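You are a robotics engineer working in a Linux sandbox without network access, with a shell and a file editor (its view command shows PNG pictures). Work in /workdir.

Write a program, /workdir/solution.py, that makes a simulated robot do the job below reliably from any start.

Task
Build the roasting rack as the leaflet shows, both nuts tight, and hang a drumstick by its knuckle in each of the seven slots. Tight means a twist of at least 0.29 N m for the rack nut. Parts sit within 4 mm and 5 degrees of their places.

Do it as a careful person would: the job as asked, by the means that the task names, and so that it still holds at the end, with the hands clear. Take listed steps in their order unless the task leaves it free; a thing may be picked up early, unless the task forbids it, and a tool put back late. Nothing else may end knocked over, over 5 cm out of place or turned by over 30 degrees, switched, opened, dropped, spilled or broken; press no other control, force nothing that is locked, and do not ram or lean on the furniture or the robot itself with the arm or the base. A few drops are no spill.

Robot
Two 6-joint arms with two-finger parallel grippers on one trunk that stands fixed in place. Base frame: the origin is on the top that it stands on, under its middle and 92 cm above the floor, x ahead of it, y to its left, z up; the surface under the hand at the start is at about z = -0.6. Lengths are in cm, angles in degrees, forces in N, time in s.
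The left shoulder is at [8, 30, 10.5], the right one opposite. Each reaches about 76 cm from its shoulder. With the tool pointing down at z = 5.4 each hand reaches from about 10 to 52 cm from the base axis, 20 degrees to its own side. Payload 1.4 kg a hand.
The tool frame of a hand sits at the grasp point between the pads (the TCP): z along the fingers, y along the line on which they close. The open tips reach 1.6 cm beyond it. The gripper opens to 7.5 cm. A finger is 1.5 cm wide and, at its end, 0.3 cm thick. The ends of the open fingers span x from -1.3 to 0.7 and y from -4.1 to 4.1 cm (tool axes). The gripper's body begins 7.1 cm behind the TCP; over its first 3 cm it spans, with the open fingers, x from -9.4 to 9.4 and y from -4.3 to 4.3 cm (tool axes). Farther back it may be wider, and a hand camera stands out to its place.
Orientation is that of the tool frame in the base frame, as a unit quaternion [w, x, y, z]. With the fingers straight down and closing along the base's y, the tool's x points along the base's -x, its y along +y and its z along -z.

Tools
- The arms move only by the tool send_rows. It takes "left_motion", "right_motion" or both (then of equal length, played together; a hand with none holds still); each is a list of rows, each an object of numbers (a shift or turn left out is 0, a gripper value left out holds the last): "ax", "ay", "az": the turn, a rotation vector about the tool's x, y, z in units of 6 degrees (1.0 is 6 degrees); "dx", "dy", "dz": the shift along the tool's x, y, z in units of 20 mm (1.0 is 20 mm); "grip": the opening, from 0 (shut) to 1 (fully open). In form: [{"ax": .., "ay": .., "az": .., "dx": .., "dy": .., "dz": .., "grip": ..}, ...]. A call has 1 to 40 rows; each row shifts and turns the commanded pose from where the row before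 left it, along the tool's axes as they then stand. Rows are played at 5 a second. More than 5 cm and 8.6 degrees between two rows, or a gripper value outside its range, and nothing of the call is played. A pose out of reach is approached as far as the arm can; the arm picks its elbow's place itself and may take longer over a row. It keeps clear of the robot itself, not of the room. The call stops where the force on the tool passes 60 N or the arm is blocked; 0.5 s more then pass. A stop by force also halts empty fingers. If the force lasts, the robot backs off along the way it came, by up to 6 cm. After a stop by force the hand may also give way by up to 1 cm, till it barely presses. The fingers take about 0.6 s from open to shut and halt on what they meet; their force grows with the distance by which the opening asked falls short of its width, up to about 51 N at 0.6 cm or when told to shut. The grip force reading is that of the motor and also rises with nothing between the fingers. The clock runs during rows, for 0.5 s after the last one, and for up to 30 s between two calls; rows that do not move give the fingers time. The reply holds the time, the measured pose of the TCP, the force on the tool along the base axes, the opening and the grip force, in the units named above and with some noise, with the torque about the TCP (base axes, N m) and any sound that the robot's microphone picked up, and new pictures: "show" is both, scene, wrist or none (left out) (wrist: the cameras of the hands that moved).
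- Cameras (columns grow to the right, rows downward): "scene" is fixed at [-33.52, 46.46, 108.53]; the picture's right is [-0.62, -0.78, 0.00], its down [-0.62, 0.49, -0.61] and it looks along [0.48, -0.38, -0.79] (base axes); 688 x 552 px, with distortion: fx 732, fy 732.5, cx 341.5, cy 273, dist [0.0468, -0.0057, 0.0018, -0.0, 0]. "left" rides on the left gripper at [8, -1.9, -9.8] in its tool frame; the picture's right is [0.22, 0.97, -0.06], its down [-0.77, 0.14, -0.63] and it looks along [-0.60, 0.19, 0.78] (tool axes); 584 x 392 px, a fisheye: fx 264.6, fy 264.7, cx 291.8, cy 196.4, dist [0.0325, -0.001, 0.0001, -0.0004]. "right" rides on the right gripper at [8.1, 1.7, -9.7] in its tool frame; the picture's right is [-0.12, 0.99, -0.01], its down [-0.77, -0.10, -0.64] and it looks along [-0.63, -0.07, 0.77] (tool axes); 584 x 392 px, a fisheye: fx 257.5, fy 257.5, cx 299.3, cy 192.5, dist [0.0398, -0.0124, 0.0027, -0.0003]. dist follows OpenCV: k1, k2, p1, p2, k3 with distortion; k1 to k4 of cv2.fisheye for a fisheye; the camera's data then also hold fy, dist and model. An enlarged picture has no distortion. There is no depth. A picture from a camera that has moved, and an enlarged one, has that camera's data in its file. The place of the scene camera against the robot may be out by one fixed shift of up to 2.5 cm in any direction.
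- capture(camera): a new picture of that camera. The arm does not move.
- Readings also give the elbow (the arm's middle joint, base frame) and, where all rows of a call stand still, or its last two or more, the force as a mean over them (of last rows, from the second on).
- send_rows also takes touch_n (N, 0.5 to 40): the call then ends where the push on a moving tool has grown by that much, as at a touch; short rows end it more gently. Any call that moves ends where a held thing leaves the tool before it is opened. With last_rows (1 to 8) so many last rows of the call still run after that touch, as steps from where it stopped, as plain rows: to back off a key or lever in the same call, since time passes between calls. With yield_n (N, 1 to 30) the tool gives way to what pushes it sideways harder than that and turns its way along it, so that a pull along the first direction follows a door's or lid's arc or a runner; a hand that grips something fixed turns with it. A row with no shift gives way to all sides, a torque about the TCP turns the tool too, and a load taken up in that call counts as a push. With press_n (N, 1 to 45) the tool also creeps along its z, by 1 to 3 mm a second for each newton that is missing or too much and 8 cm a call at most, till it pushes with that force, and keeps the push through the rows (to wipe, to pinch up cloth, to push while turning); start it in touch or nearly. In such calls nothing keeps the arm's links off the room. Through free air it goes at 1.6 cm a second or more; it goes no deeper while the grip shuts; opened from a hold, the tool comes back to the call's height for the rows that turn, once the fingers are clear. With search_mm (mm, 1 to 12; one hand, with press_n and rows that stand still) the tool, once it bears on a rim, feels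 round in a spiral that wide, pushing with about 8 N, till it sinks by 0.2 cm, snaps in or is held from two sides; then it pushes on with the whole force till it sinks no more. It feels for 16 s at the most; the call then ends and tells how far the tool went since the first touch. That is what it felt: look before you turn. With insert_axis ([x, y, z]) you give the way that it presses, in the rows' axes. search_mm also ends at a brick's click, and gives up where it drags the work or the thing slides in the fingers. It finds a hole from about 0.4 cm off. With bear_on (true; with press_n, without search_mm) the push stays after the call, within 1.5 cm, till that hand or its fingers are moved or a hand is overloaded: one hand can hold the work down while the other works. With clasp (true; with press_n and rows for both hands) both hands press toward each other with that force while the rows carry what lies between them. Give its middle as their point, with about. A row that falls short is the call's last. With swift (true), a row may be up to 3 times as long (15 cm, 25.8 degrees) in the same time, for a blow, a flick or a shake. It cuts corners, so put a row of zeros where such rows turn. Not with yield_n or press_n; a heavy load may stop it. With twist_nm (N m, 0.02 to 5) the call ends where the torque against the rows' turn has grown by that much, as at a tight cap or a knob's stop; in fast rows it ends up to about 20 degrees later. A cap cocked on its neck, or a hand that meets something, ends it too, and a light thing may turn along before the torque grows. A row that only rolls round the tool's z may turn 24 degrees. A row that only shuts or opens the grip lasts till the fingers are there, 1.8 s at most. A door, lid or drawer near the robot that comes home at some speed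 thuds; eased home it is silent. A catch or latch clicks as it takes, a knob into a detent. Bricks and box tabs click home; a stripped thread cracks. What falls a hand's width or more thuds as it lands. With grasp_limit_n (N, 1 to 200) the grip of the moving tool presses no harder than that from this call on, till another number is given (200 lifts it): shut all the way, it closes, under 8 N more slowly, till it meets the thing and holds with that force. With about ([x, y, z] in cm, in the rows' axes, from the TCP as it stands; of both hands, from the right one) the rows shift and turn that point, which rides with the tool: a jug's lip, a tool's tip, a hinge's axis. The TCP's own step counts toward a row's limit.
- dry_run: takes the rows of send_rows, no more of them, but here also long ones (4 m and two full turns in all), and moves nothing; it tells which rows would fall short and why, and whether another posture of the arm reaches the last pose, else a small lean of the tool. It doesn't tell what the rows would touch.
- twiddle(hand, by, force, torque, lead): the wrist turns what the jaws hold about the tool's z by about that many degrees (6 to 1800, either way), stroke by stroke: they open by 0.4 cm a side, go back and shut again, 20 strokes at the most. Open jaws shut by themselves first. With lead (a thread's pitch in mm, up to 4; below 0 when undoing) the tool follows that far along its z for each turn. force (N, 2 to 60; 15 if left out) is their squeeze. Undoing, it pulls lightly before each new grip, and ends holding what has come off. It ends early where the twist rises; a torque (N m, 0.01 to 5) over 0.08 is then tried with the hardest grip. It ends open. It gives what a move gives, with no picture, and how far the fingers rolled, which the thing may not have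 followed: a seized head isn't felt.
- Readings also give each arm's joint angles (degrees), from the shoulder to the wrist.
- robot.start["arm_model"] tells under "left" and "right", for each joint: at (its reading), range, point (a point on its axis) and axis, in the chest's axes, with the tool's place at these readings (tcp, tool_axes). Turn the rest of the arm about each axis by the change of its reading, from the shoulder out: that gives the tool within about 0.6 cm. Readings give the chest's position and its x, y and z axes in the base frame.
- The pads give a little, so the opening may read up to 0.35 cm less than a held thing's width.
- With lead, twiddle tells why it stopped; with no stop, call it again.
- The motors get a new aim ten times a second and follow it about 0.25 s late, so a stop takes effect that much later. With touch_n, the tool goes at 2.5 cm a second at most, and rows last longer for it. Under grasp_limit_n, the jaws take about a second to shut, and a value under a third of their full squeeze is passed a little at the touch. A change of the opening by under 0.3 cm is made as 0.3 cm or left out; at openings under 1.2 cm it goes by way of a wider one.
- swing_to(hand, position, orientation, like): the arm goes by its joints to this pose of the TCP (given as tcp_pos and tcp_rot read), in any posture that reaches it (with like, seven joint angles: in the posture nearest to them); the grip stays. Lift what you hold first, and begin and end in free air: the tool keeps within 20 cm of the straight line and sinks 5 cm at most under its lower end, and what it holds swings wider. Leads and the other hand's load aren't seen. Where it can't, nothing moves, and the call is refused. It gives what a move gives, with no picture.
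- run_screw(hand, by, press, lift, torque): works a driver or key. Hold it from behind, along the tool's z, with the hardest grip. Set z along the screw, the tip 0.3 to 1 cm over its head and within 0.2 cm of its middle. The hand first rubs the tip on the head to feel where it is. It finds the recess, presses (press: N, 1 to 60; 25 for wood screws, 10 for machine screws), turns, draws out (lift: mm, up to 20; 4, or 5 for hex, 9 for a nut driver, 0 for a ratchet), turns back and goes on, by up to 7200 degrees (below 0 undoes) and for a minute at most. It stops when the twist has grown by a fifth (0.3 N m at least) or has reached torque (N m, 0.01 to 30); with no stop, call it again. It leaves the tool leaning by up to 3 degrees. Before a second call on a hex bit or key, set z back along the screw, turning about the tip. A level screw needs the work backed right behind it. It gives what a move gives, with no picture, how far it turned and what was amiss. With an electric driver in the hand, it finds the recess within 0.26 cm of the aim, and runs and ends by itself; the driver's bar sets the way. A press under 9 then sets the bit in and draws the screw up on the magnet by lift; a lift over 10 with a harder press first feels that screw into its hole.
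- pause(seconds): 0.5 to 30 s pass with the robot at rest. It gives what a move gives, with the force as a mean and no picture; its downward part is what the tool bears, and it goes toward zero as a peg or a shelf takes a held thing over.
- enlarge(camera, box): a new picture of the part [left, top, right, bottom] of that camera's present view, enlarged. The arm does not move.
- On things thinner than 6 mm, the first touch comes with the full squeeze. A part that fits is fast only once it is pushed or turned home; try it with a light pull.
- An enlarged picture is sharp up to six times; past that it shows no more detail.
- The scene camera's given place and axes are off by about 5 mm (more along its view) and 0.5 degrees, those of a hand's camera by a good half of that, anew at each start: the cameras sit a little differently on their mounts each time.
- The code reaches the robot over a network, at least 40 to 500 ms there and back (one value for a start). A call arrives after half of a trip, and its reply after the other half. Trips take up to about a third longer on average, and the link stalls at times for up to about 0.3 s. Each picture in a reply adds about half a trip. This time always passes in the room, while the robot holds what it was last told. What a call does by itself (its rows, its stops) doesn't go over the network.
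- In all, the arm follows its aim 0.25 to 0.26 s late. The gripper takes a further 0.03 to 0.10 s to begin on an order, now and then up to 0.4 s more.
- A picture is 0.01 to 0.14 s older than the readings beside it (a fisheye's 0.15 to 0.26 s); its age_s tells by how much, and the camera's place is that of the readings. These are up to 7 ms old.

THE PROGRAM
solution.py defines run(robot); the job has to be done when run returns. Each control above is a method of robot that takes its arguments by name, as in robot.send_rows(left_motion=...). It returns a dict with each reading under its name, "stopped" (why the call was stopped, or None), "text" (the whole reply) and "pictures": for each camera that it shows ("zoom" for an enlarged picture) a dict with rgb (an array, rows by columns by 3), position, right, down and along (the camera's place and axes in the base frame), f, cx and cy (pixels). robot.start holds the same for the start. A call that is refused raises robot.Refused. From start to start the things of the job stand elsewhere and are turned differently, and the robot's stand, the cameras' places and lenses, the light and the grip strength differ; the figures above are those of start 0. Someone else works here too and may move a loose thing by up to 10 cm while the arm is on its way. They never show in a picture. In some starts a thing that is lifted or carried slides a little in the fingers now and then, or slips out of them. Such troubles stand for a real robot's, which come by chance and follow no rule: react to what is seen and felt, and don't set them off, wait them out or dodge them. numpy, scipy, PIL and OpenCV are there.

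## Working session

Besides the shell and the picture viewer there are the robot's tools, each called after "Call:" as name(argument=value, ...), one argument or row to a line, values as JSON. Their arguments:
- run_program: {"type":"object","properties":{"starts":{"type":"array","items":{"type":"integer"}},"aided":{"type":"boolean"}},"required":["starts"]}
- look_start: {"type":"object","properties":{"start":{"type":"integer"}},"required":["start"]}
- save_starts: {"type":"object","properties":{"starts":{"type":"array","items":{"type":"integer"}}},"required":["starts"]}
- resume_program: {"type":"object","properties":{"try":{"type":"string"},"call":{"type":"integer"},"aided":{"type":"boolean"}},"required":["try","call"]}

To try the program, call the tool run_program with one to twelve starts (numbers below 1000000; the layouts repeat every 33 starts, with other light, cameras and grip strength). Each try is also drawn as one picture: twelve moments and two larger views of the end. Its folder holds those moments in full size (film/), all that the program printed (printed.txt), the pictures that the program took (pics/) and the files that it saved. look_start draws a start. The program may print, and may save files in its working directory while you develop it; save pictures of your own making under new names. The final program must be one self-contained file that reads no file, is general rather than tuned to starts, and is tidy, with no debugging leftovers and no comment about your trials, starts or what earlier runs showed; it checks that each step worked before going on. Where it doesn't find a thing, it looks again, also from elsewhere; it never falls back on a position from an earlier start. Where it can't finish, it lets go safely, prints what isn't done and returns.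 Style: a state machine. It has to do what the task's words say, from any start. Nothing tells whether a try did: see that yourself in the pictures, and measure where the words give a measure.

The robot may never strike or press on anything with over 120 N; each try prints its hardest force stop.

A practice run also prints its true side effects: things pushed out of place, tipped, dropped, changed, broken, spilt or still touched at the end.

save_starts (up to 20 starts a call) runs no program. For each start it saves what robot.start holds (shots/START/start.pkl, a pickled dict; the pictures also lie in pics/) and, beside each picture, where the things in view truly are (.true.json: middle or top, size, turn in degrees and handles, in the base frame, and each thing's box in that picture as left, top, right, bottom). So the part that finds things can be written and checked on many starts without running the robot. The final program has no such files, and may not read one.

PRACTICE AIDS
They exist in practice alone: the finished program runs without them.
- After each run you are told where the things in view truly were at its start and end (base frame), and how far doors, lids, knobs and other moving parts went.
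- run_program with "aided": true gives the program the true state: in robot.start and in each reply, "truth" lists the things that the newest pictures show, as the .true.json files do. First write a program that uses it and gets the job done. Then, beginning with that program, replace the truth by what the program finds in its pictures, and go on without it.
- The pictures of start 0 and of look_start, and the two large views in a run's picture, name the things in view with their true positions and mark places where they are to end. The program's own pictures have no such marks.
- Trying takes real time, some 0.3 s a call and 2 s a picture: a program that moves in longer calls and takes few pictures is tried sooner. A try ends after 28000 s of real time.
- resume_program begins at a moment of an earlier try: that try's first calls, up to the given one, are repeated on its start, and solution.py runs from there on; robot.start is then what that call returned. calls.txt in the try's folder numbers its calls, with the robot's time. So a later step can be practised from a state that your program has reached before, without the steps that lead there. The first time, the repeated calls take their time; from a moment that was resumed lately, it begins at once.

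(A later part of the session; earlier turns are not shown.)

View /tmp/m.png

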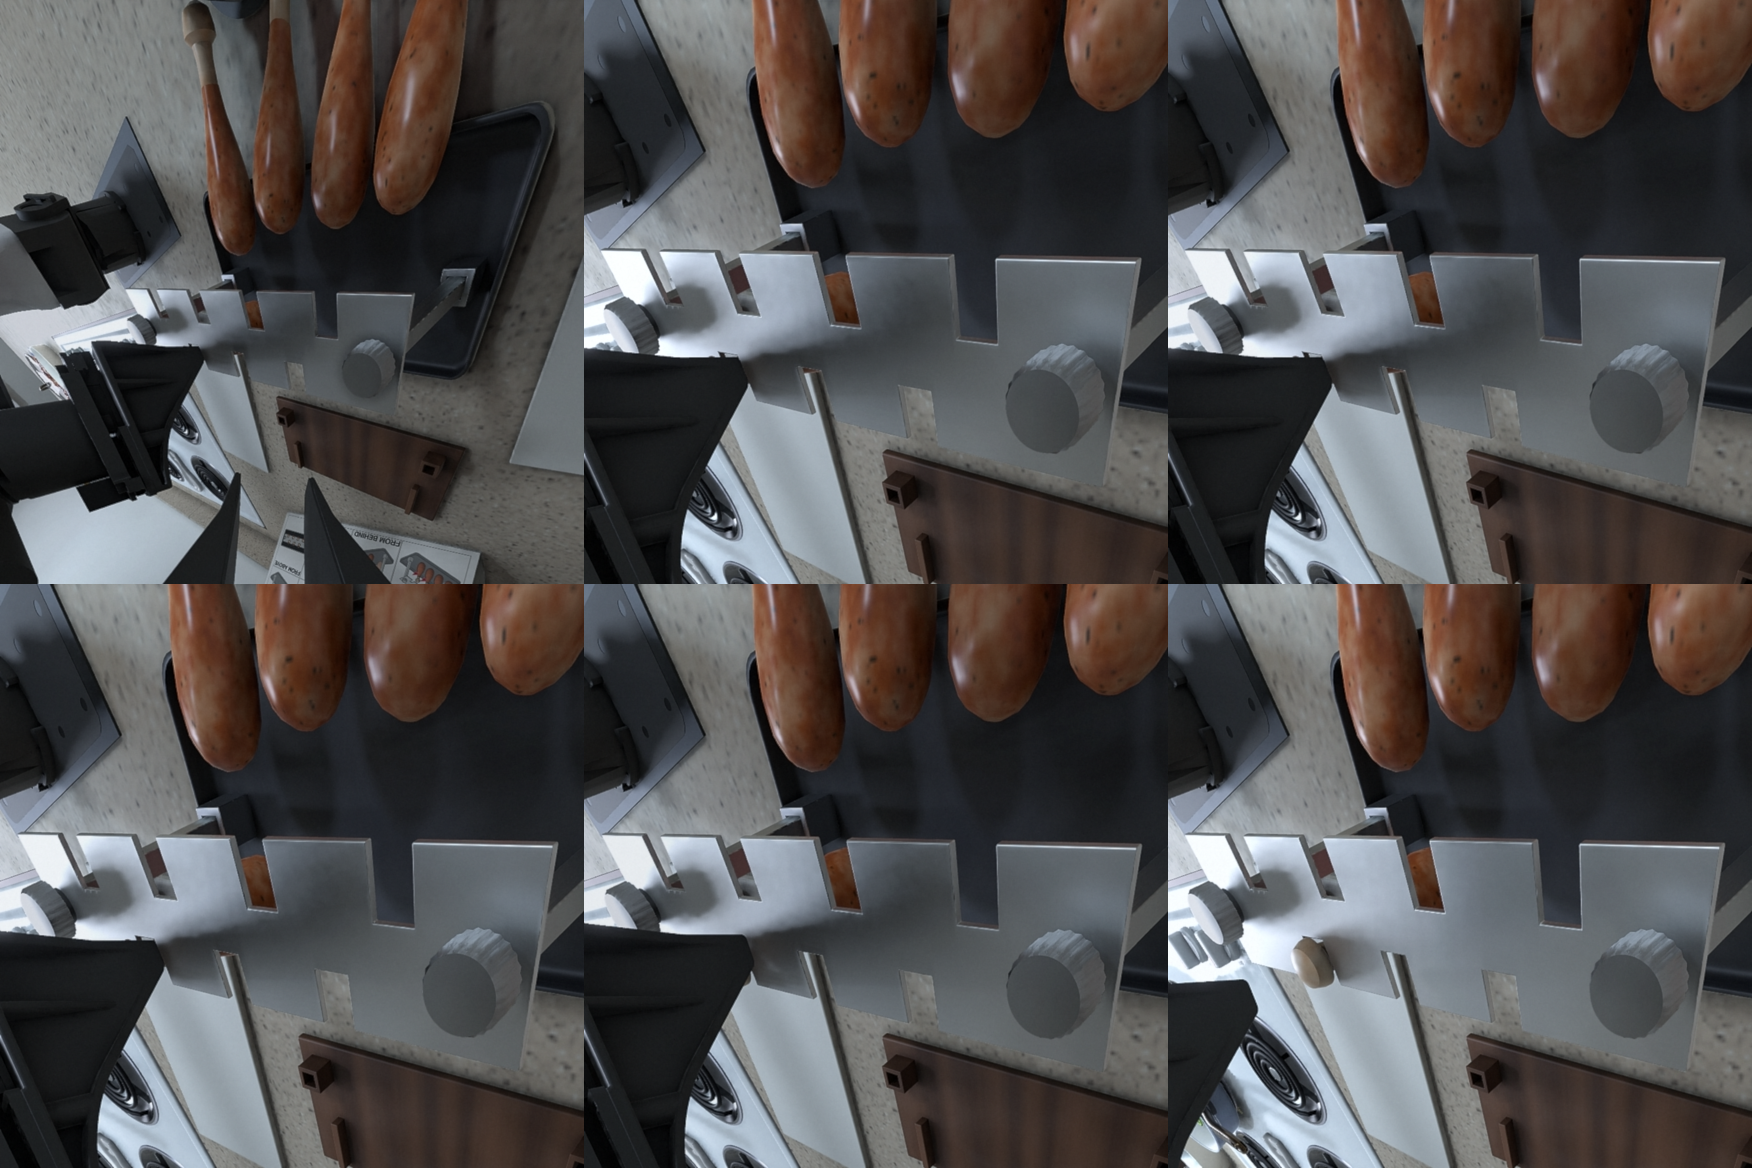

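```bash
cd /workdir && cat src/job.py
```

```text
# ----------------------------------------------------------------- handling
SQUEEZE, EMPTY = {"post": 200, "rail": 200, "nut": 25, "knuckle": 2, "drumstick": 4}, 0.5
ENDS, RAIL_TOP, STUD_TOP = (SOCKET_X, -SOCKET_X), SOCKET_FLOOR + POST_SHOULDER + RAIL_THICKNESS, SOCKET_FLOOR + POST_LENGTH
# How far a part may be from where it is thought to be: as it lies, in the fingers, and in the rack.
LYING = {"post": (0.25, 0.25, 0.02, 0.1, 0.1, 8), "rail": (0.25, 0.25, 0.03, 0.1, 0.1, 1), "nut": (0.25, 0.25, 0.02, 0, 0, 0),
         "drumstick": (0.25, 0.25, 0.05, 0.5, 0.5, 3)}
HELD = {"post": (0.06, 0.04, 0.06, 0.3, 0.7, 0.3), "rail": (0.1, 0.05, 0.1, 0.5, 2, 0.5), "nut": (0.08, 0.05, 0.08, 0.5, 2, 0.5),
        "drumstick": (0.2, 0.05, 0.2, 3, 6, 0), "knuckle": (0.06, 0.03, 0.06, 0.5, 1, 0.5)}
BUILT = {"tray": (0.2, 0.2, 0.01, 0, 0, 0.7), "post": (0.15, 0.15, 0.1, 0.5, 0.5, 1), "rail": (0.25, 0.25, 0.02, 0.4, 0.4, 1),
         "nut": (0.15, 0.15, 0.06, 0, 0, 0), "drumstick": (0.2, 0.2, 0.03, 1, 1, 0)}


class Lost(Trouble):
    def __init__(self, part):
        super().__init__(f"the {part.kind} is not where it was")
        self.part = part


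class Hands:
    """Looking at, taking and setting down parts."""

    def __init__(self, robot):
        self.calibration = Calibration(robot.start)
        self.arms = [Arm(robot, hand, self.calibration) for hand in SIDE]
        self.room = Room(self.arms)
        self.tray = self.rail = self.scale = None

    def holder(self):
        return next((arm for arm in self.arms if arm.load), None)

    def park(self, arm):
        if norm(arm.rest - arm.aim) > 1:
            arm.sweep(self.room.route(arm, arm.rest))

    def travel(self, arm, q):
        self.park(self.room.other(arm))
        arm.sweep(self.room.route(arm, q))

    def go_to(self, arm, target):
        self.travel(arm, arm.nearest(target[None])[0])

    def inspect(self, points, side, reach, margin):
        """A wide and an enlarged picture of some points, from about that side, by the hand that can take them best."""
        target = np.reshape(points, (-1, 3)).mean(0)
        choices = [c for arm in self.arms for c in self.room.viewpoints(arm, target, side, reach)]
        if not choices:
            return []
        _, arm, q = min(choices, key=lambda c: c[0])
        self.travel(arm, q)
        return [arm.glance(), arm.look(points, margin)]

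    def move_rack(self, change):
        for part in self.room.parts:
            if part.seat is not None:
                part.T = change @ part.T

    def track(self, part, views, spread, centre=None, shape=None, guess=None):
        """Find a part anew near its place; with the tray or the fitted rail, the whole rack goes along."""
        guess = part.T if guess is None else guess
        frame = pose(p=corners_of(part.shape(), guess, self.scale).mean(0) if centre is None else centre)
        if part is self.rail:
            covers = [p.corners() for p in self.room.fitted("nut") + self.room.fitted("drumstick")]
            views = [view.without(covers) for view in views]
        fit = refit(OUTLINES[shape or part.shape()], views, guess, self.scale, frame, spread)
        if fit.support < 0.6:
            raise Lost(part)
        if part.seat == 0:
            level = [pose(turn(Z, heading(T[:3, 0])), T[:3, 3] * (1, 1, 0)) for T in (fit.T, part.T)]
            self.move_rack(level[0] @ inv(level[1]))
        part.T = fit.T

    def grips(self, arm):
        """Whether the fingers stand as far apart as what they should hold is wide."""
        return -0.35 < arm.opening - WIDTHS[arm.by] * self.scale < 0.3

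    def check_hold(self, arm, views):
        """Find the hand's load anew in its pictures; a knuckle, which may show poorly, keeps its last place if need be."""
        tool, knuckle = arm.tool(), arm.by == "knuckle"
        fit = refit(OUTLINES[arm.by], [view.carried(tool) for view in views], tool @ (arm.hold if knuckle else arm.grasped),
                    self.scale, tool @ pose(p=0.7 * Z), HELD[arm.by], (5, 1, 5, 1, 5, 1))
        if not self.grips(arm) or fit.support <= 0.45 and not knuckle:
            raise Trouble(f"the {arm.by} is not in the fingers as it should be")
        if fit.support > 0.45:
            arm.hold = inv(tool) @ fit.T

    def check_swing(self, arm, views):
        """Find how a drumstick hangs from its knuckle; tells whether it shows well."""
        if not self.grips(arm):
            raise Trouble("the knuckle is not in the fingers as it should be")
        hung = [corners_of("drumstick", p.T, self.scale * np.array([1.1, 1.1, 1])) for p in self.room.fitted("drumstick")]
        tool, views = arm.tool(), [view.without([self.rail.corners(), *hung], self.rail.T[2, 3]) for view in views]
        T = swung(views[0], tool @ pose(p=(-0.1, 0, 0.75)), self.scale)
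        pivot = T @ pose(p=KNUCKLE_MIDDLE * self.scale * Z)
        for _ in range(2):
            fit = Fit(OUTLINES["drumstick"], views, T, self.scale, pivot, HELD["drumstick"])
            T = fit.T
        show(fit, fit.guess)
        arm.hold = inv(tool) @ (T if fit.support > 0.4 else dangle(tool, arm.grasped))
        return fit.support > 0.4

    def past_load(self, arm, views):
        """The views without what the hand's load hides in them."""
        return [view.without([corners_of(arm.load.kind, view.tool @ arm.hold, self.scale)]) for view in views]

    def seize(self, plan, by):
        """Look at the part from close by and take hold of it; the pads centre it and draw it square."""
        arm, part, spread = plan.arm, plan.part, LYING[plan.part.kind]
        P('fetch', by, part.T[:3, 3], arm.hand, float(plan.merit), 'z', (part.T @ plan.grasp)[:3, 2])
        arm.grip(SPANS[by] * self.scale)
        self.go_to(arm, before(part, part.T @ plan.grasp))
        expected = part.points()
        self.track(part, [arm.look(part.corners(), 3)], spread)
        if norm(part.points() - expected).max() > 1.2:
            raise Trouble(f"the {part.kind} has moved")
        if part.kind == "rail":
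            arm.slide(shifted(part.T @ plan.grasp, 1.7 * Z))
            self.track(part, [arm.glance()], spread)
            arm.creep(shifted(part.T @ plan.grasp, 1.7 * Z))
        elif norm(part.points() - expected).max() > 0.4:
            arm.slide(before(part, part.T @ plan.grasp))
        arm.slide(part.T @ plan.grasp, 0.7)
        arm.creep(part.T @ plan.grasp)
        P('miss', (inv(part.T @ plan.grasp) @ arm.tool())[:3, 3], arm.force, 'sag', arm.sag)
        if part.kind == "drumstick":
            arm.pinch(SQUEEZE[by])
        else:
            arm.grip(0, SQUEEZE[by])
        P('open', arm.opening - WIDTHS[by] * self.scale, arm.grip_force)
        off, arm.by = inv(arm.tool()) @ part.T @ plan.grasp, by
        arm.hold = arm.grasped = pose(turn(turn_of(off) * Y), off[:3, 3] * (1, 0, 1)) @ inv(plan.grasp)
        if not self.grips(arm):
            raise Trouble(f"the fingers have missed the {by}")
        arm.load, arm.lift = part, arm.tool()[None]

    def fetch(self, plan, by):
        self.seize(plan, by)
        arm, part = plan.arm, plan.part
        part.home, arm.lift = part.T, shifted(arm.tool(), raising(part) if by == "knuckle" else np.outer(np.arange(0, 4.3, 0.6), Z))
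        arm.follow(arm.lift[1:], give=60)

    def let_go(self, arm, place):
        """Take the push off, open the fingers and draw back from the load, which should then rest at this place."""
        part, part.T = arm.load, place
        arm.send([arm.q])
        arm.grip((3.6 if arm.by == "knuckle" else SPANS[arm.by]) * self.scale, 5 if part.kind == "drumstick" else 200)
        arm.load = None
        arm.slide(before(part, arm.tool()), 0.7, give=40)

    def put_back(self, arm):
        self.go_to(arm, arm.lift[-1])
        arm.follow(arm.lift[::-1], give=60)
        self.let_go(arm, arm.load.home)

    def lose(self, part):
        if part in self.room.parts:
            self.room.parts.remove(part)
            self.room.missing.append(part)
            part.seat, part.turns, part.twists = 0 if part is self.tray else None, 0, []

    def enter(self, arm, meeting, measure, lookouts, points, press):
        """Press these points of the load on a rim and feel round till they sink in.

        meeting() is the load's pose on the rim, and the lookouts are poses in its frame; measure(views) finds the rim anew."""
        def aim(height):
            return shifted(meeting(), height * Z) @ inv(arm.hold)

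        def misses():
            return apply(arm.tool() @ arm.hold, points) - apply(meeting(), points)

        def sight():
            return [arm.glance(), arm.look([apply(T, points) for T in (meeting(), arm.tool() @ arm.hold)], 3)]

        for _ in range(4):
            views = []
            for lookout in lookouts:
                self.go_to(arm, meeting() @ lookout @ inv(arm.hold))
                views += sight()
            self.check_hold(arm, views)
            measure(self.past_load(arm, views))
            arm.slide(aim(0.6), 0.4)
            for _ in range(3):
                arm.creep(aim(0.4), apply(arm.hold, points), 0.06)
                measure(self.past_load(arm, sight()))
                P('above', misses().ravel(), 'sag', arm.sag)
                if norm(misses()[:, :2]).max() < 0.1:
                    break
            arm.bear(aim(-0.2), press - 0.2)
            for radius in (0, 0.25, 0.4, 0.55, 0.7):
                if radius:
                    arm.circle(aim(-0.2), radius, press - 0.2)
                P('circled' if radius else 'below', misses().ravel(), arm.force)
                if misses()[:, 2].mean() < -0.45 * press:
                    arm.follow([aim(-press)] * 2)
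                    P('pushed', misses().ravel(), arm.force)
                if misses()[:, 2].max() < -0.55 * press:
                    return
            arm.grasped = shifted(arm.grasped, -max(misses()[:, 2].min() + 0.1, 0) * arm.tool()[2, :3])
            arm.slide(aim(2), 0.5, give=40)
        raise Trouble(f"the {arm.load.kind} does not go in")


# ------------------------------------------------------------------ the job
# Angles of the right arm from which its camera looks over the counter; the left arm mirrors them.
SURVEY = np.array([(3, -8, 82, 84, 0, 0), (22, -12, 84, 86, -25, 60), (8, -5, 79, 86, 20, -100), (20, -12, 88, 76, 0, 20),
                   (30, 0, 74, 86, -25, 110), (38, 5, 69, 86, 25, -50), (48, 15, 59, 76, -10, 30), (55, -5, 83, 82, -30, -20),
                   (50, 12, 62, 86, 10, -112), (65, 12, 64, 86, -25, 85)], float)
COUNTS = {"rail": 1, "drumstick": 7, "post": 2, "nut": 2}
SINKING_PER_TURN, FREE_TURNS = 0.085, 4.5
MOST_TROUBLES, MOST_SEARCHES = 30, 6


class Job(Hands):
    """The state machine: each state is a method that returns the name of the next one."""

    def __init__(self, robot):
        super().__init__(robot)
        self.mirages, self.troubles = [], []
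        self.part, self.checked, self.searches, self.refusal = None, False, 0, robot.Refused

    def run(self):
        state = "rise"
        while state:
            P('STATE', state); self.state = state; checkpoint(state, self)
            try:
                state = getattr(self, state)()
            except (Trouble, self.refusal) as trouble:
                print(f"{state}: {trouble}")
                P('TROUBLE', state, trouble)
                self.troubles.append(trouble)
                state = "recover" if len(self.troubles) < MOST_TROUBLES else "finish"

    # Finding the parts
    def rise(self):
        """Lift the hands to where their cameras can look over the counter."""
        shares = np.arange(1, 11) / 10
        self.arms[0].grip(1.1)
        for arm in self.arms:
            T = arm.tool()
            pitches = turn(unit(np.cross(T[:3, 3] - foot(arm.hand), Z)), 35 * shares)
            arm.send(arm.nearest(pose(pitches @ T[:3, :3], T[:3, 3] + np.outer(shares, Z) * (25 - T[2, 3]))))
            arm.grip(1.1)
            arm.sweep([self.outlooks(arm)[0]])
        return "survey"

    @staticmethod
    def outlooks(arm):
        return SURVEY * np.where([1, 0, 0, 0, 1, 1], -SIDE[arm.hand], 1)

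    def scan(self):
        views = []
        for arm in self.arms[::-1]:
            for q in self.outlooks(arm) + self.room.random.normal(0, 3 * min(self.searches, 2), SURVEY.shape) * (1, 0, 0, 0, 0, 0):
                arm.sweep([q])
                views.append(arm.picture(*WIDE))
            arm.sweep([self.outlooks(arm)[0]])
        return views

    def survey(self):
        """Calibrate the arms on the counter, and find the parts and the tall things around them."""
        views = self.calibration.learn(self.scan())
        self.views = views
        tray = max(find_tray(views), key=lambda f: f.merit, default=None)
        if tray is None or tray.support < 0.7:
            self.searches += 1
            return "survey" if self.searches < 3 else "finish"
        self.scale, self.tray = tray.scale, Part("tray", tray.T, tray.scale)
        self.tray.seat = 0
        self.room.parts.append(self.tray)
        self.room.missing = [Part(kind, self.tray.at(0, 14, 0), self.scale) for kind, count in COUNTS.items() for _ in range(count)]
        self.rail = self.room.missing[0]
        for arm in self.arms:
            arm.rest[0] = SIDE[arm.hand] * np.clip(1.5 * (SIDE[arm.hand] * tray.T[1, 3] - 6), 0, 40)
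        self.adopt(views, "rail")
        self.adopt(views, "drumstick")
        self.room.chart(views)
        self.room.fence()
        views += self.look_round(self.tray.at(0, 14, 6)[:3, 3], 32)
        self.adopt(views, "post")
        self.adopt(views, "nut")
        return "choose"

    def look_round(self, centre, reach):
        sides = turn(Z, self.room.random.uniform(0, 120) + np.arange(3) * 120) @ (0.6, 0, 1)
        return [view for side in sides for view in self.inspect(centre, side, reach, 17)]

    def adopt(self, views, kind, strayed=False):
        """Give the missing parts of a kind the best of the free places at which the views show one."""
        def credit(fit):
            place = fit.T[:3, 3]
            doubt = 0.1 * sum(norm(place - mirage) < 1.5 for mirage in self.mirages)
            if kind in ("post", "nut"):
                doubt += 0.006 * max(min(norm(place[:2] - part.T[:2, 3]) for part in wanted) - 15, 0)
            return fit.merit - doubt - (strayed and self.room.to_surroundings(place[None], 0)[0] < 0.3)

        wanted = [p for p in self.room.missing if p.kind == kind]
        if kind == "tray":
            fits = [f for f in find_tray(views) if abs(f.scale / self.scale - 1) < 0.015 and norm((f.T - self.tray.T)[:3, 3]) < 12]
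        else:
            fits = find(views, kind, self.scale, COUNTS[kind] + 5, strayed)
        for fit in sorted(fits, key=credit, reverse=True): P('cand', kind, fit.T[:3, 3], fit.T[:3, 2], float(fit.merit), fit.support, float(credit(fit)))
        for fit in sorted([f for f in fits if f.support > 0.55 and credit(f) > 0.25], key=credit, reverse=True):
< truncated lines 304-485 >
...return pose(turn(Z, yaw), post.at(0, 0, POST_LENGTH)[:3, 3] + height * Z)

        def measure(views):
            if (arm.tool() @ arm.hold - on_stud(0))[2, 3] > 1.2:
                self.track(self.rail, views, BUILT["rail"], on_stud(0)[:3, 3])
                post.T = self.rail.at(post.seat, 0, SOCKET_FLOOR - RAIL_TOP)
                self.track(post, views[1::2], (0.12, 0.12, 0.05, 0, 0, 0), shape="stud")
                self.track(post, views[-1:], (0.1, 0.1, 0.01, 0, 0, 0), shape="stud")

        self.enter(arm, lambda: on_stud(high), measure, pose(turn(Z, (max(low - high, -90), 0)), 1.9 * Z), [(0, 0, 0)], 0.8)
        arm.follow(on_stud(np.linspace(high, low, 20), -0.9) @ inv(arm.hold))
        nut.seat, nut.T, nut.turns, arm.load = post.seat, on_stud(0, -0.65), (high - low) / 360, None

    def brace(self, helper, spot):
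        """Bear on the rack with a hand's fingertips, so that it can't turn with a nut; tells whether there was a way."""
        helper.grip(BRACING_SPAN)
        try:
            way = self.room.route(helper, helper.nearest(shifted(spot, 3 * Z)[None])[0])
        except Trouble:
            P('NO BRACE')
            return False
        helper.sweep(way)
        helper.glance()
        helper.slide(shifted(spot, 0.5 * Z), 0.7)
        helper.creep(shifted(spot, 0.4 * Z), within=0.15)
        helper.bear(spot, 1.5)
        P('braced', (helper.tool() - spot)[:3, 3], helper.force)
        return True

    def round_nut(self, nut, yaw, press=0.0):
        """Frames on a fitted nut's axis, a little above the rail."""
        return pose(turn(Z, yaw), (*nut.T[:2, 3], self.rail.at(nut.seat, 0, 0.4)[2, 3] - press))

    def screw(self, arm, nut, grasp, high, low, press):
        """Run a nut down stroke by stroke: lightly and fast at first, then with a firm grip, feeling the twist."""
        yaws = np.linspace(high, low, 2 + int((high - low) / 15))
        for _ in range(int(12 * 360 / (high - low))):
            arm.grip(SPANS["nut"] * self.scale)
            arm.follow(self.round_nut(nut, yaws[-2::-1]) @ grasp, swift=True)
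            nut.T[2, 3] = self.rail.at(nut.seat, 0, max(0.6 - SINKING_PER_TURN * nut.turns, 0))[2, 3]
            self.track(nut, [arm.glance(), arm.look(nut.points(), 3)], BUILT["nut"])
            arm.creep(self.round_nut(nut, high) @ grasp, within=0.12)
            firm = nut.turns > FREE_TURNS * self.scale
            arm.grip(0, 200 if firm else 12)
            if not self.grips(arm):
                raise Trouble("the fingers have missed the nut")
            nut.turns += (high - low) / 360
            if not firm:
                arm.follow(self.round_nut(nut, yaws[1:], 0.4) @ grasp, swift=True)
                arm.idle_twists.append(arm.torque[2])
                P('fast', arm.opening, arm.force, arm.torque)
            elif (twist := self.wrench(arm, nut, grasp, high, low, press)) > 0.2:
                return nut.twists.append(twist)
        raise Trouble("the nut does not get tight")

    def wrench(self, arm, nut, grasp, yaw, low, press):
        """One firm stroke that bears down on the rack; it ends where the twist, which it gives, is enough or grows no more."""
        twists = [0.0, 0.0]
        arm.slide(self.round_nut(nut, yaw, press) @ grasp, 0.5)
        while yaw > low:
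            yaw = max(yaw - np.interp(max(twists[-3:]), (0.05, 0.1, 0.3), (24, 10, 3)), low)
            arm.follow([self.round_nut(nut, yaw, press) @ grasp] * 2, swift=True)
            twists.append(arm.torque[2] - np.median(arm.idle_twists[-30:]))
            if max(twists) < 0.06:
                arm.idle_twists.append(arm.torque[2])
            steady = np.convolve(twists, (0.5, 0.5), "valid")
            slipping = twists[-1] < max(twists) - 0.1 or steady[-3:].max() < steady[:-3].max(initial=0) + 0.02
            if steady[-1] > TWIST_AIM or steady.max() > 0.2 and slipping:
                break
        P('wrench', float(nut.turns), np.array(twists[2:]), float(np.median(arm.idle_twists[-30:])), arm.opening, arm.force, self.room.other(arm).hand, arm.reply[self.room.other(arm).hand + '_wrist_force'])
        arm.send([arm.q])
        return steady.max()

    # Hanging the drumsticks
    def hang_drumstick(self):
        """Share the loose drumsticks out among the free slots, and hang one in the first open row."""
        rail, slots, arm = self.rail, self.free_seats("drumstick", SLOTS), self.holder()
        row = [slot for slot in slots if slot[1] == slots[0][1]]
        ways = {(arm, slot): hanging_ways(self.room, arm, rail, slot) for arm in self.arms for slot in slots}
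        if arm:
            slot = max(row, key=lambda slot: ways[arm, slot][2].max())
        else:
            table = [plan_drumstick(self.room, part, slots, ways) for part in self.room.loose("drumstick")]
            plan = best(plan for plan in share_out(table, [1.1 if slot in row else 1 for slot in slots]) if plan.goal in row)
            if self.ease(plan, lambda: plan_drumstick(self.room, plan.part, [plan.goal], ways)[0], -0.1):
                return "choose"
            arm, _, slot = self.take(plan, "knuckle")
        tool, views = self.bring_upright(arm, slot)
        self.track(rail, self.past_load(arm, views), BUILT["rail"], knuckle_spot(rail, slot, 0, 0))
        arm.slide(self.over_slot(arm, tool, slot, *HANGING_WAY[1]), 0.7)
        views = self.sight_knuckle(arm)
        self.check_hold(arm, views)
        self.track(rail, self.past_load(arm, views), BUILT["rail"], knuckle_spot(rail, slot, 0, 0))
        arm.creep(self.over_slot(arm, tool, slot, *HANGING_WAY[1]))
        lowest = max(-0.05 - lowest_tip(inv(rail.T) @ self.over_slot(arm, tool, slot, 0, 0), arm.opening), 0) / self.scale
        arm.slide(self.over_slot(arm, tool, slot, 0, min(lowest + 0.7, HANGING_WAY[1][1])), 0.4)
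        self.set_down_knuckle(arm, tool, slot, lowest)
        return "choose"

    def bring_upright(self, arm, slot):
        """Bring the drumstick before its slot; gives the tool's turn at which it hangs straight, and pictures from there.

        Where it sticks at a slant that the hand can't make up for, the hand leans till the weight turns it between the pads."""
        yaw, lean, merit = hanging_ways(self.room, arm, self.rail, slot)
        lag, reached = 0, None
        for _ in range(9):
            views = self.sight_knuckle(arm)
            clear = self.check_swing(arm, views)
            straight = lean_of(arm.hold[:3, 2])
            lag, amiss = max(lag, abs(straight - lean_of(arm.tool()[2, :3]))), abs(lean - straight)
            k = np.argmax(merit - amiss / 150 - 0.7 * (amiss > 3) + (0.25 if clear else -0.25) * (yaw == reached)
                          + self.room.whim(arm.load, len(merit)) / 3)
            tool = plumb(yaw[k], arm.hold[:3, 2])
            P('upright', float(straight), 'slant', float(straight - lean_of(arm.tool()[2, :3])), 'tilt', float(arm.hold[1, 2]), 'way', float(yaw[k]), lean[k], float(merit[k]), arm.grip_force, apply(arm.hold, KNUCKLE_MIDDLE * self.scale * Z))
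            if amiss[k] > 3:
                self.lean_over(arm, lean[k] + math.copysign(lag, lean[k] - straight))
                lag, reached = 0, None
            elif clear and yaw[k] == reached:
                return tool, views
            else:
                # With the camera on the rail's side, the meat shows only from higher up and farther out.
                hidden = np.clip(-slot[1] * tool[:3, 0] @ self.rail.T[:3, 1], 0, 1)
                arm.squeeze, reached = 5, yaw[k]
                self.go_to(arm, self.over_slot(arm, tool, slot, *HANGING_WAY[0] + hidden * np.array([0.9, 3.1])))
        raise Trouble("the drumstick does not hang straight")

    def lean_over(self, arm, lean):
        """Go to the nearest pose in free air in which the hand leans so far."""
        for spread in (0.3, 0.6, 1, 1, 1.5, 1.5):
            tool, aside = arm.tool(), self.room.random.normal(0, spread, (1000, 4))
            q, _ = self.room.roomy(arm, leaning(heading(tool[:3, 1]) - 90 + 120 * aside[:, 3], lean, tool[:3, 3] + 15 * aside[:, :3], TIP))
            if len(q):
                return self.travel(arm, q[effort(q, arm.aim).argmin()])
        raise Trouble("there is no room to lean the hand")

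    def over_slot(self, arm, tool, slot, out, up):
        """The pose, turned like this tool, that puts the held knuckle so far out of its slot and above the rail.
        It allows for the knuckle's slipping toward the camera's side as the fingers open."""
        spot = knuckle_spot(self.rail, slot, out - 0.2 * slot[1] * tool[:3, 0] @ self.rail.T[:3, 1], up)
        return shifted(tool, spot - apply(tool @ arm.hold, KNUCKLE_MIDDLE * self.scale * Z))

    @staticmethod
    def sight_knuckle(arm):
        return [arm.glance(), arm.look((arm.tool() @ arm.hold)[:3, 3] - Z, 4)]

    def set_down_knuckle(self, arm, tool, slot, up):
        part, target = arm.load, self.over_slot(arm, tool, slot, 0, up)
        arm.slide(target, 0.3)
        arm.creep(target, within=0.15, tries=2)
        self.check_hold(arm, self.sight_knuckle(arm))
        P('held', arm.opening, float(up), apply(arm.hold, KNUCKLE_MIDDLE * self.scale * Z), 'at', apply(inv(self.rail.T), (arm.tool() @ arm.hold)[:3, 3]) / self.scale - (slot[0], 0, 0))
        if norm((self.over_slot(arm, arm.tool(), slot, 0, up) - arm.tool())[:3, 3] * (1, 1, 0.6)) > 0.5:
            arm.slide(self.over_slot(arm, tool, slot, *HANGING_WAY[0]), 0.5)
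            raise Trouble("the drumstick does not go into its slot")
        part.seat = slot
        self.let_go(arm, self.place_of(part))
        self.track(part, [arm.look(part.T[:3, 3], 4)], BUILT["drumstick"])
        P('hung', slot, apply(inv(self.rail.T), part.T[:3, 3]) / self.scale - (slot[0], 0, 0))

    def place_of(self, drumstick):
        return self.rail.at(drumstick.seat[0], drumstick.seat[1] * HANGING_PLACE, 0)

    def askew(self):
        """The hanging drumsticks that have crept toward their slots' mouths."""
        return [p for p in self.room.fitted("drumstick") if (inv(self.place_of(p)) @ p.T)[1, 3] * p.seat[1] > 0.32 + 0.05 * p.failures]

    def reseat_drumstick(self):
        part, plans = self.askew()[0], []
        for arm in self.arms:
            yaw, lean, merit = hanging_ways(self.room, arm, self.rail, part.seat, [part])
            k = (merit + self.room.whim(part, len(merit))).argmax()
            pick = leaning(yaw[k], lean[k], part.at(0, 0, KNUCKLE_MIDDLE)[:3, 3], tip_depth(0.45, lean[k]))
            plans.append(Plan(merit[k], arm, part, inv(part.T) @ pick, part.seat))
        arm, _, slot = self.take(best(plans), "knuckle")
        self.seize(best(plans), "knuckle")
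        part.seat, part.failures = None, part.failures + 1
        self.set_down_knuckle(arm, arm.tool(), slot, 0.05)
        return "choose"

    # Checking, recovering and ending
    def check(self):
        """Look over the rack from several sides, and find each of its topmost parts anew."""
        topped = self.rail.seat is not None
        base, height = (self.rail, RAIL_TOP) if topped else (self.tray, RAIL_TOP / 2)
        views = [view for x in (-9, 9) for side in (-0.6 * X, 0.2 * X)
                 for view in self.inspect(self.tray.at(x, 0, height)[:3, 3], Z + side, 22, 9)]
        if not self.find_rack(base, views):
            self.lose(self.tray if self.room.fitted("nut") else base)
            return "choose"
        for part in self.room.fitted("nut") + self.room.fitted("drumstick") if topped else self.room.fitted("post"):
            try:
                self.track(part, best_views(views, part.corners()), np.maximum(BUILT[part.kind], (0, 0, 0.2, 0, 0, 0)))
            except Lost:
                self.lose(part)
            P('seen', part.kind, part.seat, (inv(base.T) @ part.T)[:3, 3] / self.scale)
            if part.kind == "post" and part.T[2, 3] > SOCKET_FLOOR + 0.3:
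                part.seat = None
            if part.tight() and (inv(base.T) @ part.T)[2, 3] > 0.3:
                part.twists = []
                raise Trouble("a nut is stuck above the rail")
        self.checked = True
        return "choose"

    def find_rack(self, base, views):
        """Find the tray or the fitted rail at its place or, if the rack has slid, anywhere in the views."""
        def guesses():
            yield base.T
            for T in level_matches(views, OUTLINES[base.kind], pose(p=base.T[2, 3] * Z), self.scale, 1):
                yield T @ pose(turn(Z, 180 * (T[:3, 0] @ base.T[:3, 0] < 0)))

        for guess in guesses():
            with contextlib.suppress(Lost):
                self.track(base, views, BUILT[base.kind], guess=guess)
                return True
        return False

    def recover(self):
        """Note what is lost, open empty hands, draw up from what they are close to, and put back what will not go in."""
        if self.tray is None:
            return "survey" if len(self.troubles) < 3 else "finish"
        lost = getattr(self.troubles[-1], "part", None)
        if lost and lost.seat is None:
            self.mirages.append(lost.T[:3, 3])
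            self.lose(lost)
        if self.part:
            self.part.failures += 1
        for arm in self.arms:
            if arm.load:
                arm.wait(4)
                if arm.opening < EMPTY:
                    arm.load.T = arm.tool()
                    self.lose(arm.load)
                    arm.load = None
            if not arm.load and arm.span == 0:
                arm.grip(min(arm.opening + 1.6, FULL_OPENING))
            lacking = 2 - self.room.clearance(arm, arm.q[None])[0]
            if lacking > 0 and not (arm.load and arm.by == "knuckle"):
                with contextlib.suppress(Trouble):
                    arm.slide(shifted(arm.tool(), max(lacking, 4) * Z), 0.7, give=60)
        arm = self.holder()
        if arm and (arm.load.failures % 3 == 2 or arm.by == "drumstick" or not self.grips(arm)):
            self.put_back(arm)
        elif not arm and self.part and self.part.seat is None and self.part.failures % 3 == 2:
            self.lose(self.part)
        return "check" if lost and lost.seat is not None else "choose"

    def finish(self):
        """Set down what is still held, take the hands clear and tell what isn't done."""
        for arm in self.arms:
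            with contextlib.suppress(Trouble):
                if arm.load:
                    self.put_back(arm)
                if self.tray:
                    self.park(arm)
        placed = collections.Counter(p.kind for p in self.room.parts if p.seat is not None and (p.kind != "nut" or p.tight()))
        left = [f"{count - placed[kind]} of {count} {kind}(s)" for kind, count in COUNTS.items() if placed[kind] < count]
        left += ["the last check"] * (not left and (not self.checked or bool(self.room.missing or self.askew())))
        print("Not done: " + ", ".join(left) if left else "Done: the rack is built and loaded.")


def run(robot):
    Job(robot).run()
```

```bash
cd /workdir && sed -n 303,490p src/job.py
```

```text
        for fit in sorted([f for f in fits if f.support > 0.55 and credit(f) > 0.25], key=credit, reverse=True):
            if wanted and (kind == "tray" or self.room.overlap(wanted[0], fit.T, [self.tray] * (fit.support > 0.8)) < 0.45):
                part = wanted.pop(0)
                if kind == "tray":
                    self.move_rack(fit.T @ inv(part.T))
                part.T = fit.T
                self.room.missing.remove(part)
                self.room.parts.append(part)
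                P('adopt', kind, fit.T[:3, 3], fit.T[:3, 2], float(fit.merit), fit.support)
        self.room.fence()

    def search(self):
        """Look for a missing part: where it was last, then at ever other places round the tray."""
        part, self.searches = self.room.missing[0], self.searches + 1
        if self.searches > MOST_SEARCHES:
            return "finish"
        places = [self.tray.at(*spot, 0) for spot in ((22, 6), (-22, 6), (0, 14), (0, -8))]
        places = [part.T, *sorted(places, key=lambda T: norm((T - part.T)[:2, 3])), part.T]
        self.adopt(self.look_round(places[self.searches - 1][:3, 3] * (1, 1, 0) + 3 * Z, 32), part.kind, True)
        if part not in self.room.missing:
            self.searches = 0
        return "choose"

    def choose(self):
        """The leaflet's next step."""
        if self.room.missing:
            return "search"
        if self.room.loose("post"):
            return "stand_post"
        if self.room.loose("rail"):
            return "lay_rail"
        if not all(nut.tight() for nut in self.room.all("nut")):
            return "fit_nut"
        if self.room.loose("drumstick"):
            return "hang_drumstick"
        if not self.checked:
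            return "check"
        return "reseat_drumstick" if self.askew() else "finish"

    def candidates(self, kind):
        """The arms and the parts among which to choose: just the one that is held, if there is one."""
        if self.holder() and self.holder().load.kind != kind:
            self.put_back(self.holder())
        return ([self.holder()], [self.holder().load]) if self.holder() else (self.arms, self.room.loose(kind))

    def free_seats(self, kind, seats):
        return [seat for seat in seats if seat not in [p.seat for p in self.room.all(kind)]]

    def take(self, plan, by):
        """Settle on a plan and get its part into the hand, unless it is in the rack."""
        self.part, self.checked = plan.part, False
        if plan.merit < HOPELESS:
            self.mirages.append(plan.part.T[:3, 3])
            raise Trouble(f"no hand can move the {plan.part.kind}")
        if not plan.arm.load and plan.part.seat is None:
            self.fetch(plan, by)
        return plan.arm, plan.part, plan.goal

    def ease(self, plan, replan, enough):
        """Where a plan's merit is not enough, carry its part to where replan() does better; tells whether it did."""
        part, start, onward = plan.part, plan.part.T, []
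        if plan.merit > enough or self.holder() or part.seat is not None or part.shifts > 3:
            return False
        stops = stopovers(self.room, part, self.tray)
        for part.T in stops:
            onward.append(replan().merit)
        part.T, better = start, np.greater(onward, plan.merit + 0.25)
        if not better.any():
            return False
        worth = (np.minimum(onward, enough + 0.6) - 0.03 * norm((stops - self.tray.T)[:, :2, 3]))[better]
        carry = best(plan_carry(self.room, arm, part, stops[better], 4, worth - worth.max()) for arm in self.arms)
        P('ease', part.kind, float(plan.merit), float(max(onward)), float(carry.merit), carry.goal[:3, 3], carry.goal[:3, 2])
        if carry.merit < max(plan.merit, HOPELESS):
            return False
        arm, _, stop = self.take(carry, part.kind)
        part.shifts += 1
        self.go_to(arm, shifted(stop, 4 * Z) @ inv(arm.hold))
        self.check_hold(arm, [arm.glance()])
        arm.slide(shifted(stop, -0.3 * Z) @ inv(arm.hold), 0.5)
        self.let_go(arm, stop)
        return True

    # Building the rack
    def stand_post(self):
        tray, depth, (arms, posts) = self.tray, SOCKET_TOP - SOCKET_FLOOR, self.candidates("post")

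        def plan_for(post, x):
            goals = tray.at(x, 0, SOCKET_FLOOR) @ pose(turn(Z, range(0, 360, 90)))
            return best(plan_carry(self.room, arm, post, goals, 5) for arm in arms)

        plan = best(share_out([[plan_for(post, x) for x in self.free_seats("post", ENDS)] for post in posts]))
        seat = inv(tray.T) @ plan.goal
        end = math.copysign(SOCKET_X, seat[0, 3])
        if self.ease(plan, lambda: plan_for(plan.part, end), -0.3):
            return "choose"
        arm, post, _ = self.take(plan, "post")

        def over_floor(height):
            return shifted(tray.T @ seat, height * self.scale * Z)

        def short():
            return (arm.tool() @ arm.hold - over_floor(0))[2, 3]

        self.enter(arm, lambda: over_floor(depth), lambda views: self.track(tray, views, BUILT["tray"], over_floor(depth)[:3, 3]),
                   pose(p=np.outer((4.5, 2.5), Z)), [(0, 0, 0)], 1.1)
        arm.slide(over_floor(-1.1) @ inv(arm.hold), 0.4)
        if short() > 0.3:
            arm.circle(over_floor(short() - 0.2) @ inv(arm.hold), 0.3, 1.1)
            arm.slide(over_floor(-1.1) @ inv(arm.hold), 0.4)
        P('home', (inv(over_floor(0)) @ arm.tool() @ arm.hold)[:3, 3], arm.force)
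        left = short()
        if left > depth / 2:
            raise Trouble("the post does not go home")
        post.seat = end
        self.let_go(arm, over_floor(0))
        self.track(post, [arm.look(post.points())], BUILT["post"], post.T[:3, 3])
        return "check" if left > 0.35 else "choose"

    def lay_rail(self):
        """Lay the rail on the studs with its four slots to the front, if need be by way of a rest across the tray."""
        tray, holes, (arms, _) = self.tray, np.outer(ENDS, X * self.scale), self.candidates("rail")

        def plan_anew():
            return best(plan_carry(self.room, arm, self.rail, tray.at(0, 0, RAIL_TOP)[None], 3.5) for arm in arms)

        plan = plan_anew()
        if self.ease(plan, plan_anew, 0.1):
            return "choose"
        arm, rail, _ = self.take(plan, "rail")
        self.enter(arm, lambda: tray.at(0, 0, STUD_TOP + RAIL_THICKNESS), lambda views: self.track(tray, views, BUILT["tray"], shape="frame"),
                   [pose(p=2 * Z)], holes, 0.9)
        arm.slide(tray.at(0, 0, RAIL_TOP - 0.5) @ inv(arm.hold), 0.3)
        P('home', (apply(arm.tool() @ arm.hold, holes) - apply(tray.at(0, 0, RAIL_TOP), holes)).ravel(), arm.force)
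        self.let_go(arm, tray.at(0, 0, RAIL_TOP))
        self.track(rail, [arm.look(rail.points())], (0.2, 0.2, 0.1, 1, 1, 1))
        P('rail', (inv(tray.T) @ rail.T)[:3, 3] / self.scale, turn_of(inv(tray.T) @ rail.T))
        if norm(apply(rail.T, holes) - apply(tray.at(0, 0, RAIL_TOP), holes)).max() > 0.7:
            raise Trouble("the rail is not on both studs")
        rail.seat, rail.T = 0, tray.at(0, 0, RAIL_TOP)
        return "choose"

    def fit_nut(self):
        """Set a nut on its stud, or go on with one that is not tight yet, and turn it till it resists."""
        begun = [nut for nut in self.room.fitted("nut") if not nut.tight()]
        arms, loose = self.candidates("nut")
        end = begun[0].seat if begun else self.free_seats("nut", ENDS)[0]
        ways = {arm: [turning(self.room, arm, self.rail, end, lean) for lean in range(5, 36, 5)] for arm in arms}

        def plan_for(nuts):
            return best(plan_nut(self.room, arm, nut, ways[arm]) for arm in arms for nut in nuts)

        plan = plan_for(begun[:1] or loose)
        if self.ease(plan, lambda: plan_for([plan.part]), 0):
            return "choose"
        arm, nut, (_, grasp, high, low, brace) = self.take(plan, "nut")
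        P('stroke', high, low, grasp[0, 2], None if brace is None else brace[:3, 2:].T.ravel())
        helper, (high, low) = self.room.other(arm), heading(self.rail.T[:3, 0]) + (high, low)
        if arm.load:
            self.start_nut(arm, next(p for p in self.room.all("post") if p.seat == end), high, low)
        else:
            arm.by = "nut"
            arm.grip(SPANS["nut"] * self.scale)
            self.go_to(arm, before(nut, self.round_nut(nut, low) @ grasp))
            self.track(nut, [arm.glance(), arm.look(nut.points(), 3)], BUILT["nut"])
            arm.slide(self.round_nut(nut, low) @ grasp, 0.7)
        braced = brace is not None and self.brace(helper, self.rail.T @ brace)
        self.screw(arm, nut, grasp, high, low, (1.0 if braced else 2.6) + 0.5 * min(len(nut.twists), 2))
        arm.grip(SPANS["nut"] * self.scale)
        if braced:
            helper.slide(shifted(helper.tool(), 3 * Z), 0.7, give=40)
            self.park(helper)
        arm.slide(before(nut, arm.tool()), give=40)
        if len(nut.twists) > 9 and not nut.tight():
            raise Trouble("the nut does not get tight")
        return "check"

    def start_nut(self, arm, post, high, low):
        """Measure the stud from two sides, set the nut on it and give it a first turn."""
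        nut = arm.load
        arm.hold = arm.grasped = arm.grasped @ pose(turn(Z, heading(inv(arm.grasped)[:3, 1]) - 90))

        def on_stud(yaw, height=0.0):
            return pose(turn(Z, yaw), post.at(0, 0, POST_LENGTH)[:3, 3] + height * Z)

        def measure(views):
            if (arm.tool() @ arm.hold - on_stud(0))[2, 3] > 1.2:
                self.track(self.rail, views, BUILT["rail"], on_stud(0)[:3, 3])
                post.T = self.rail.at(post.seat, 0, SOCKET_FLOOR - RAIL_TOP)
```

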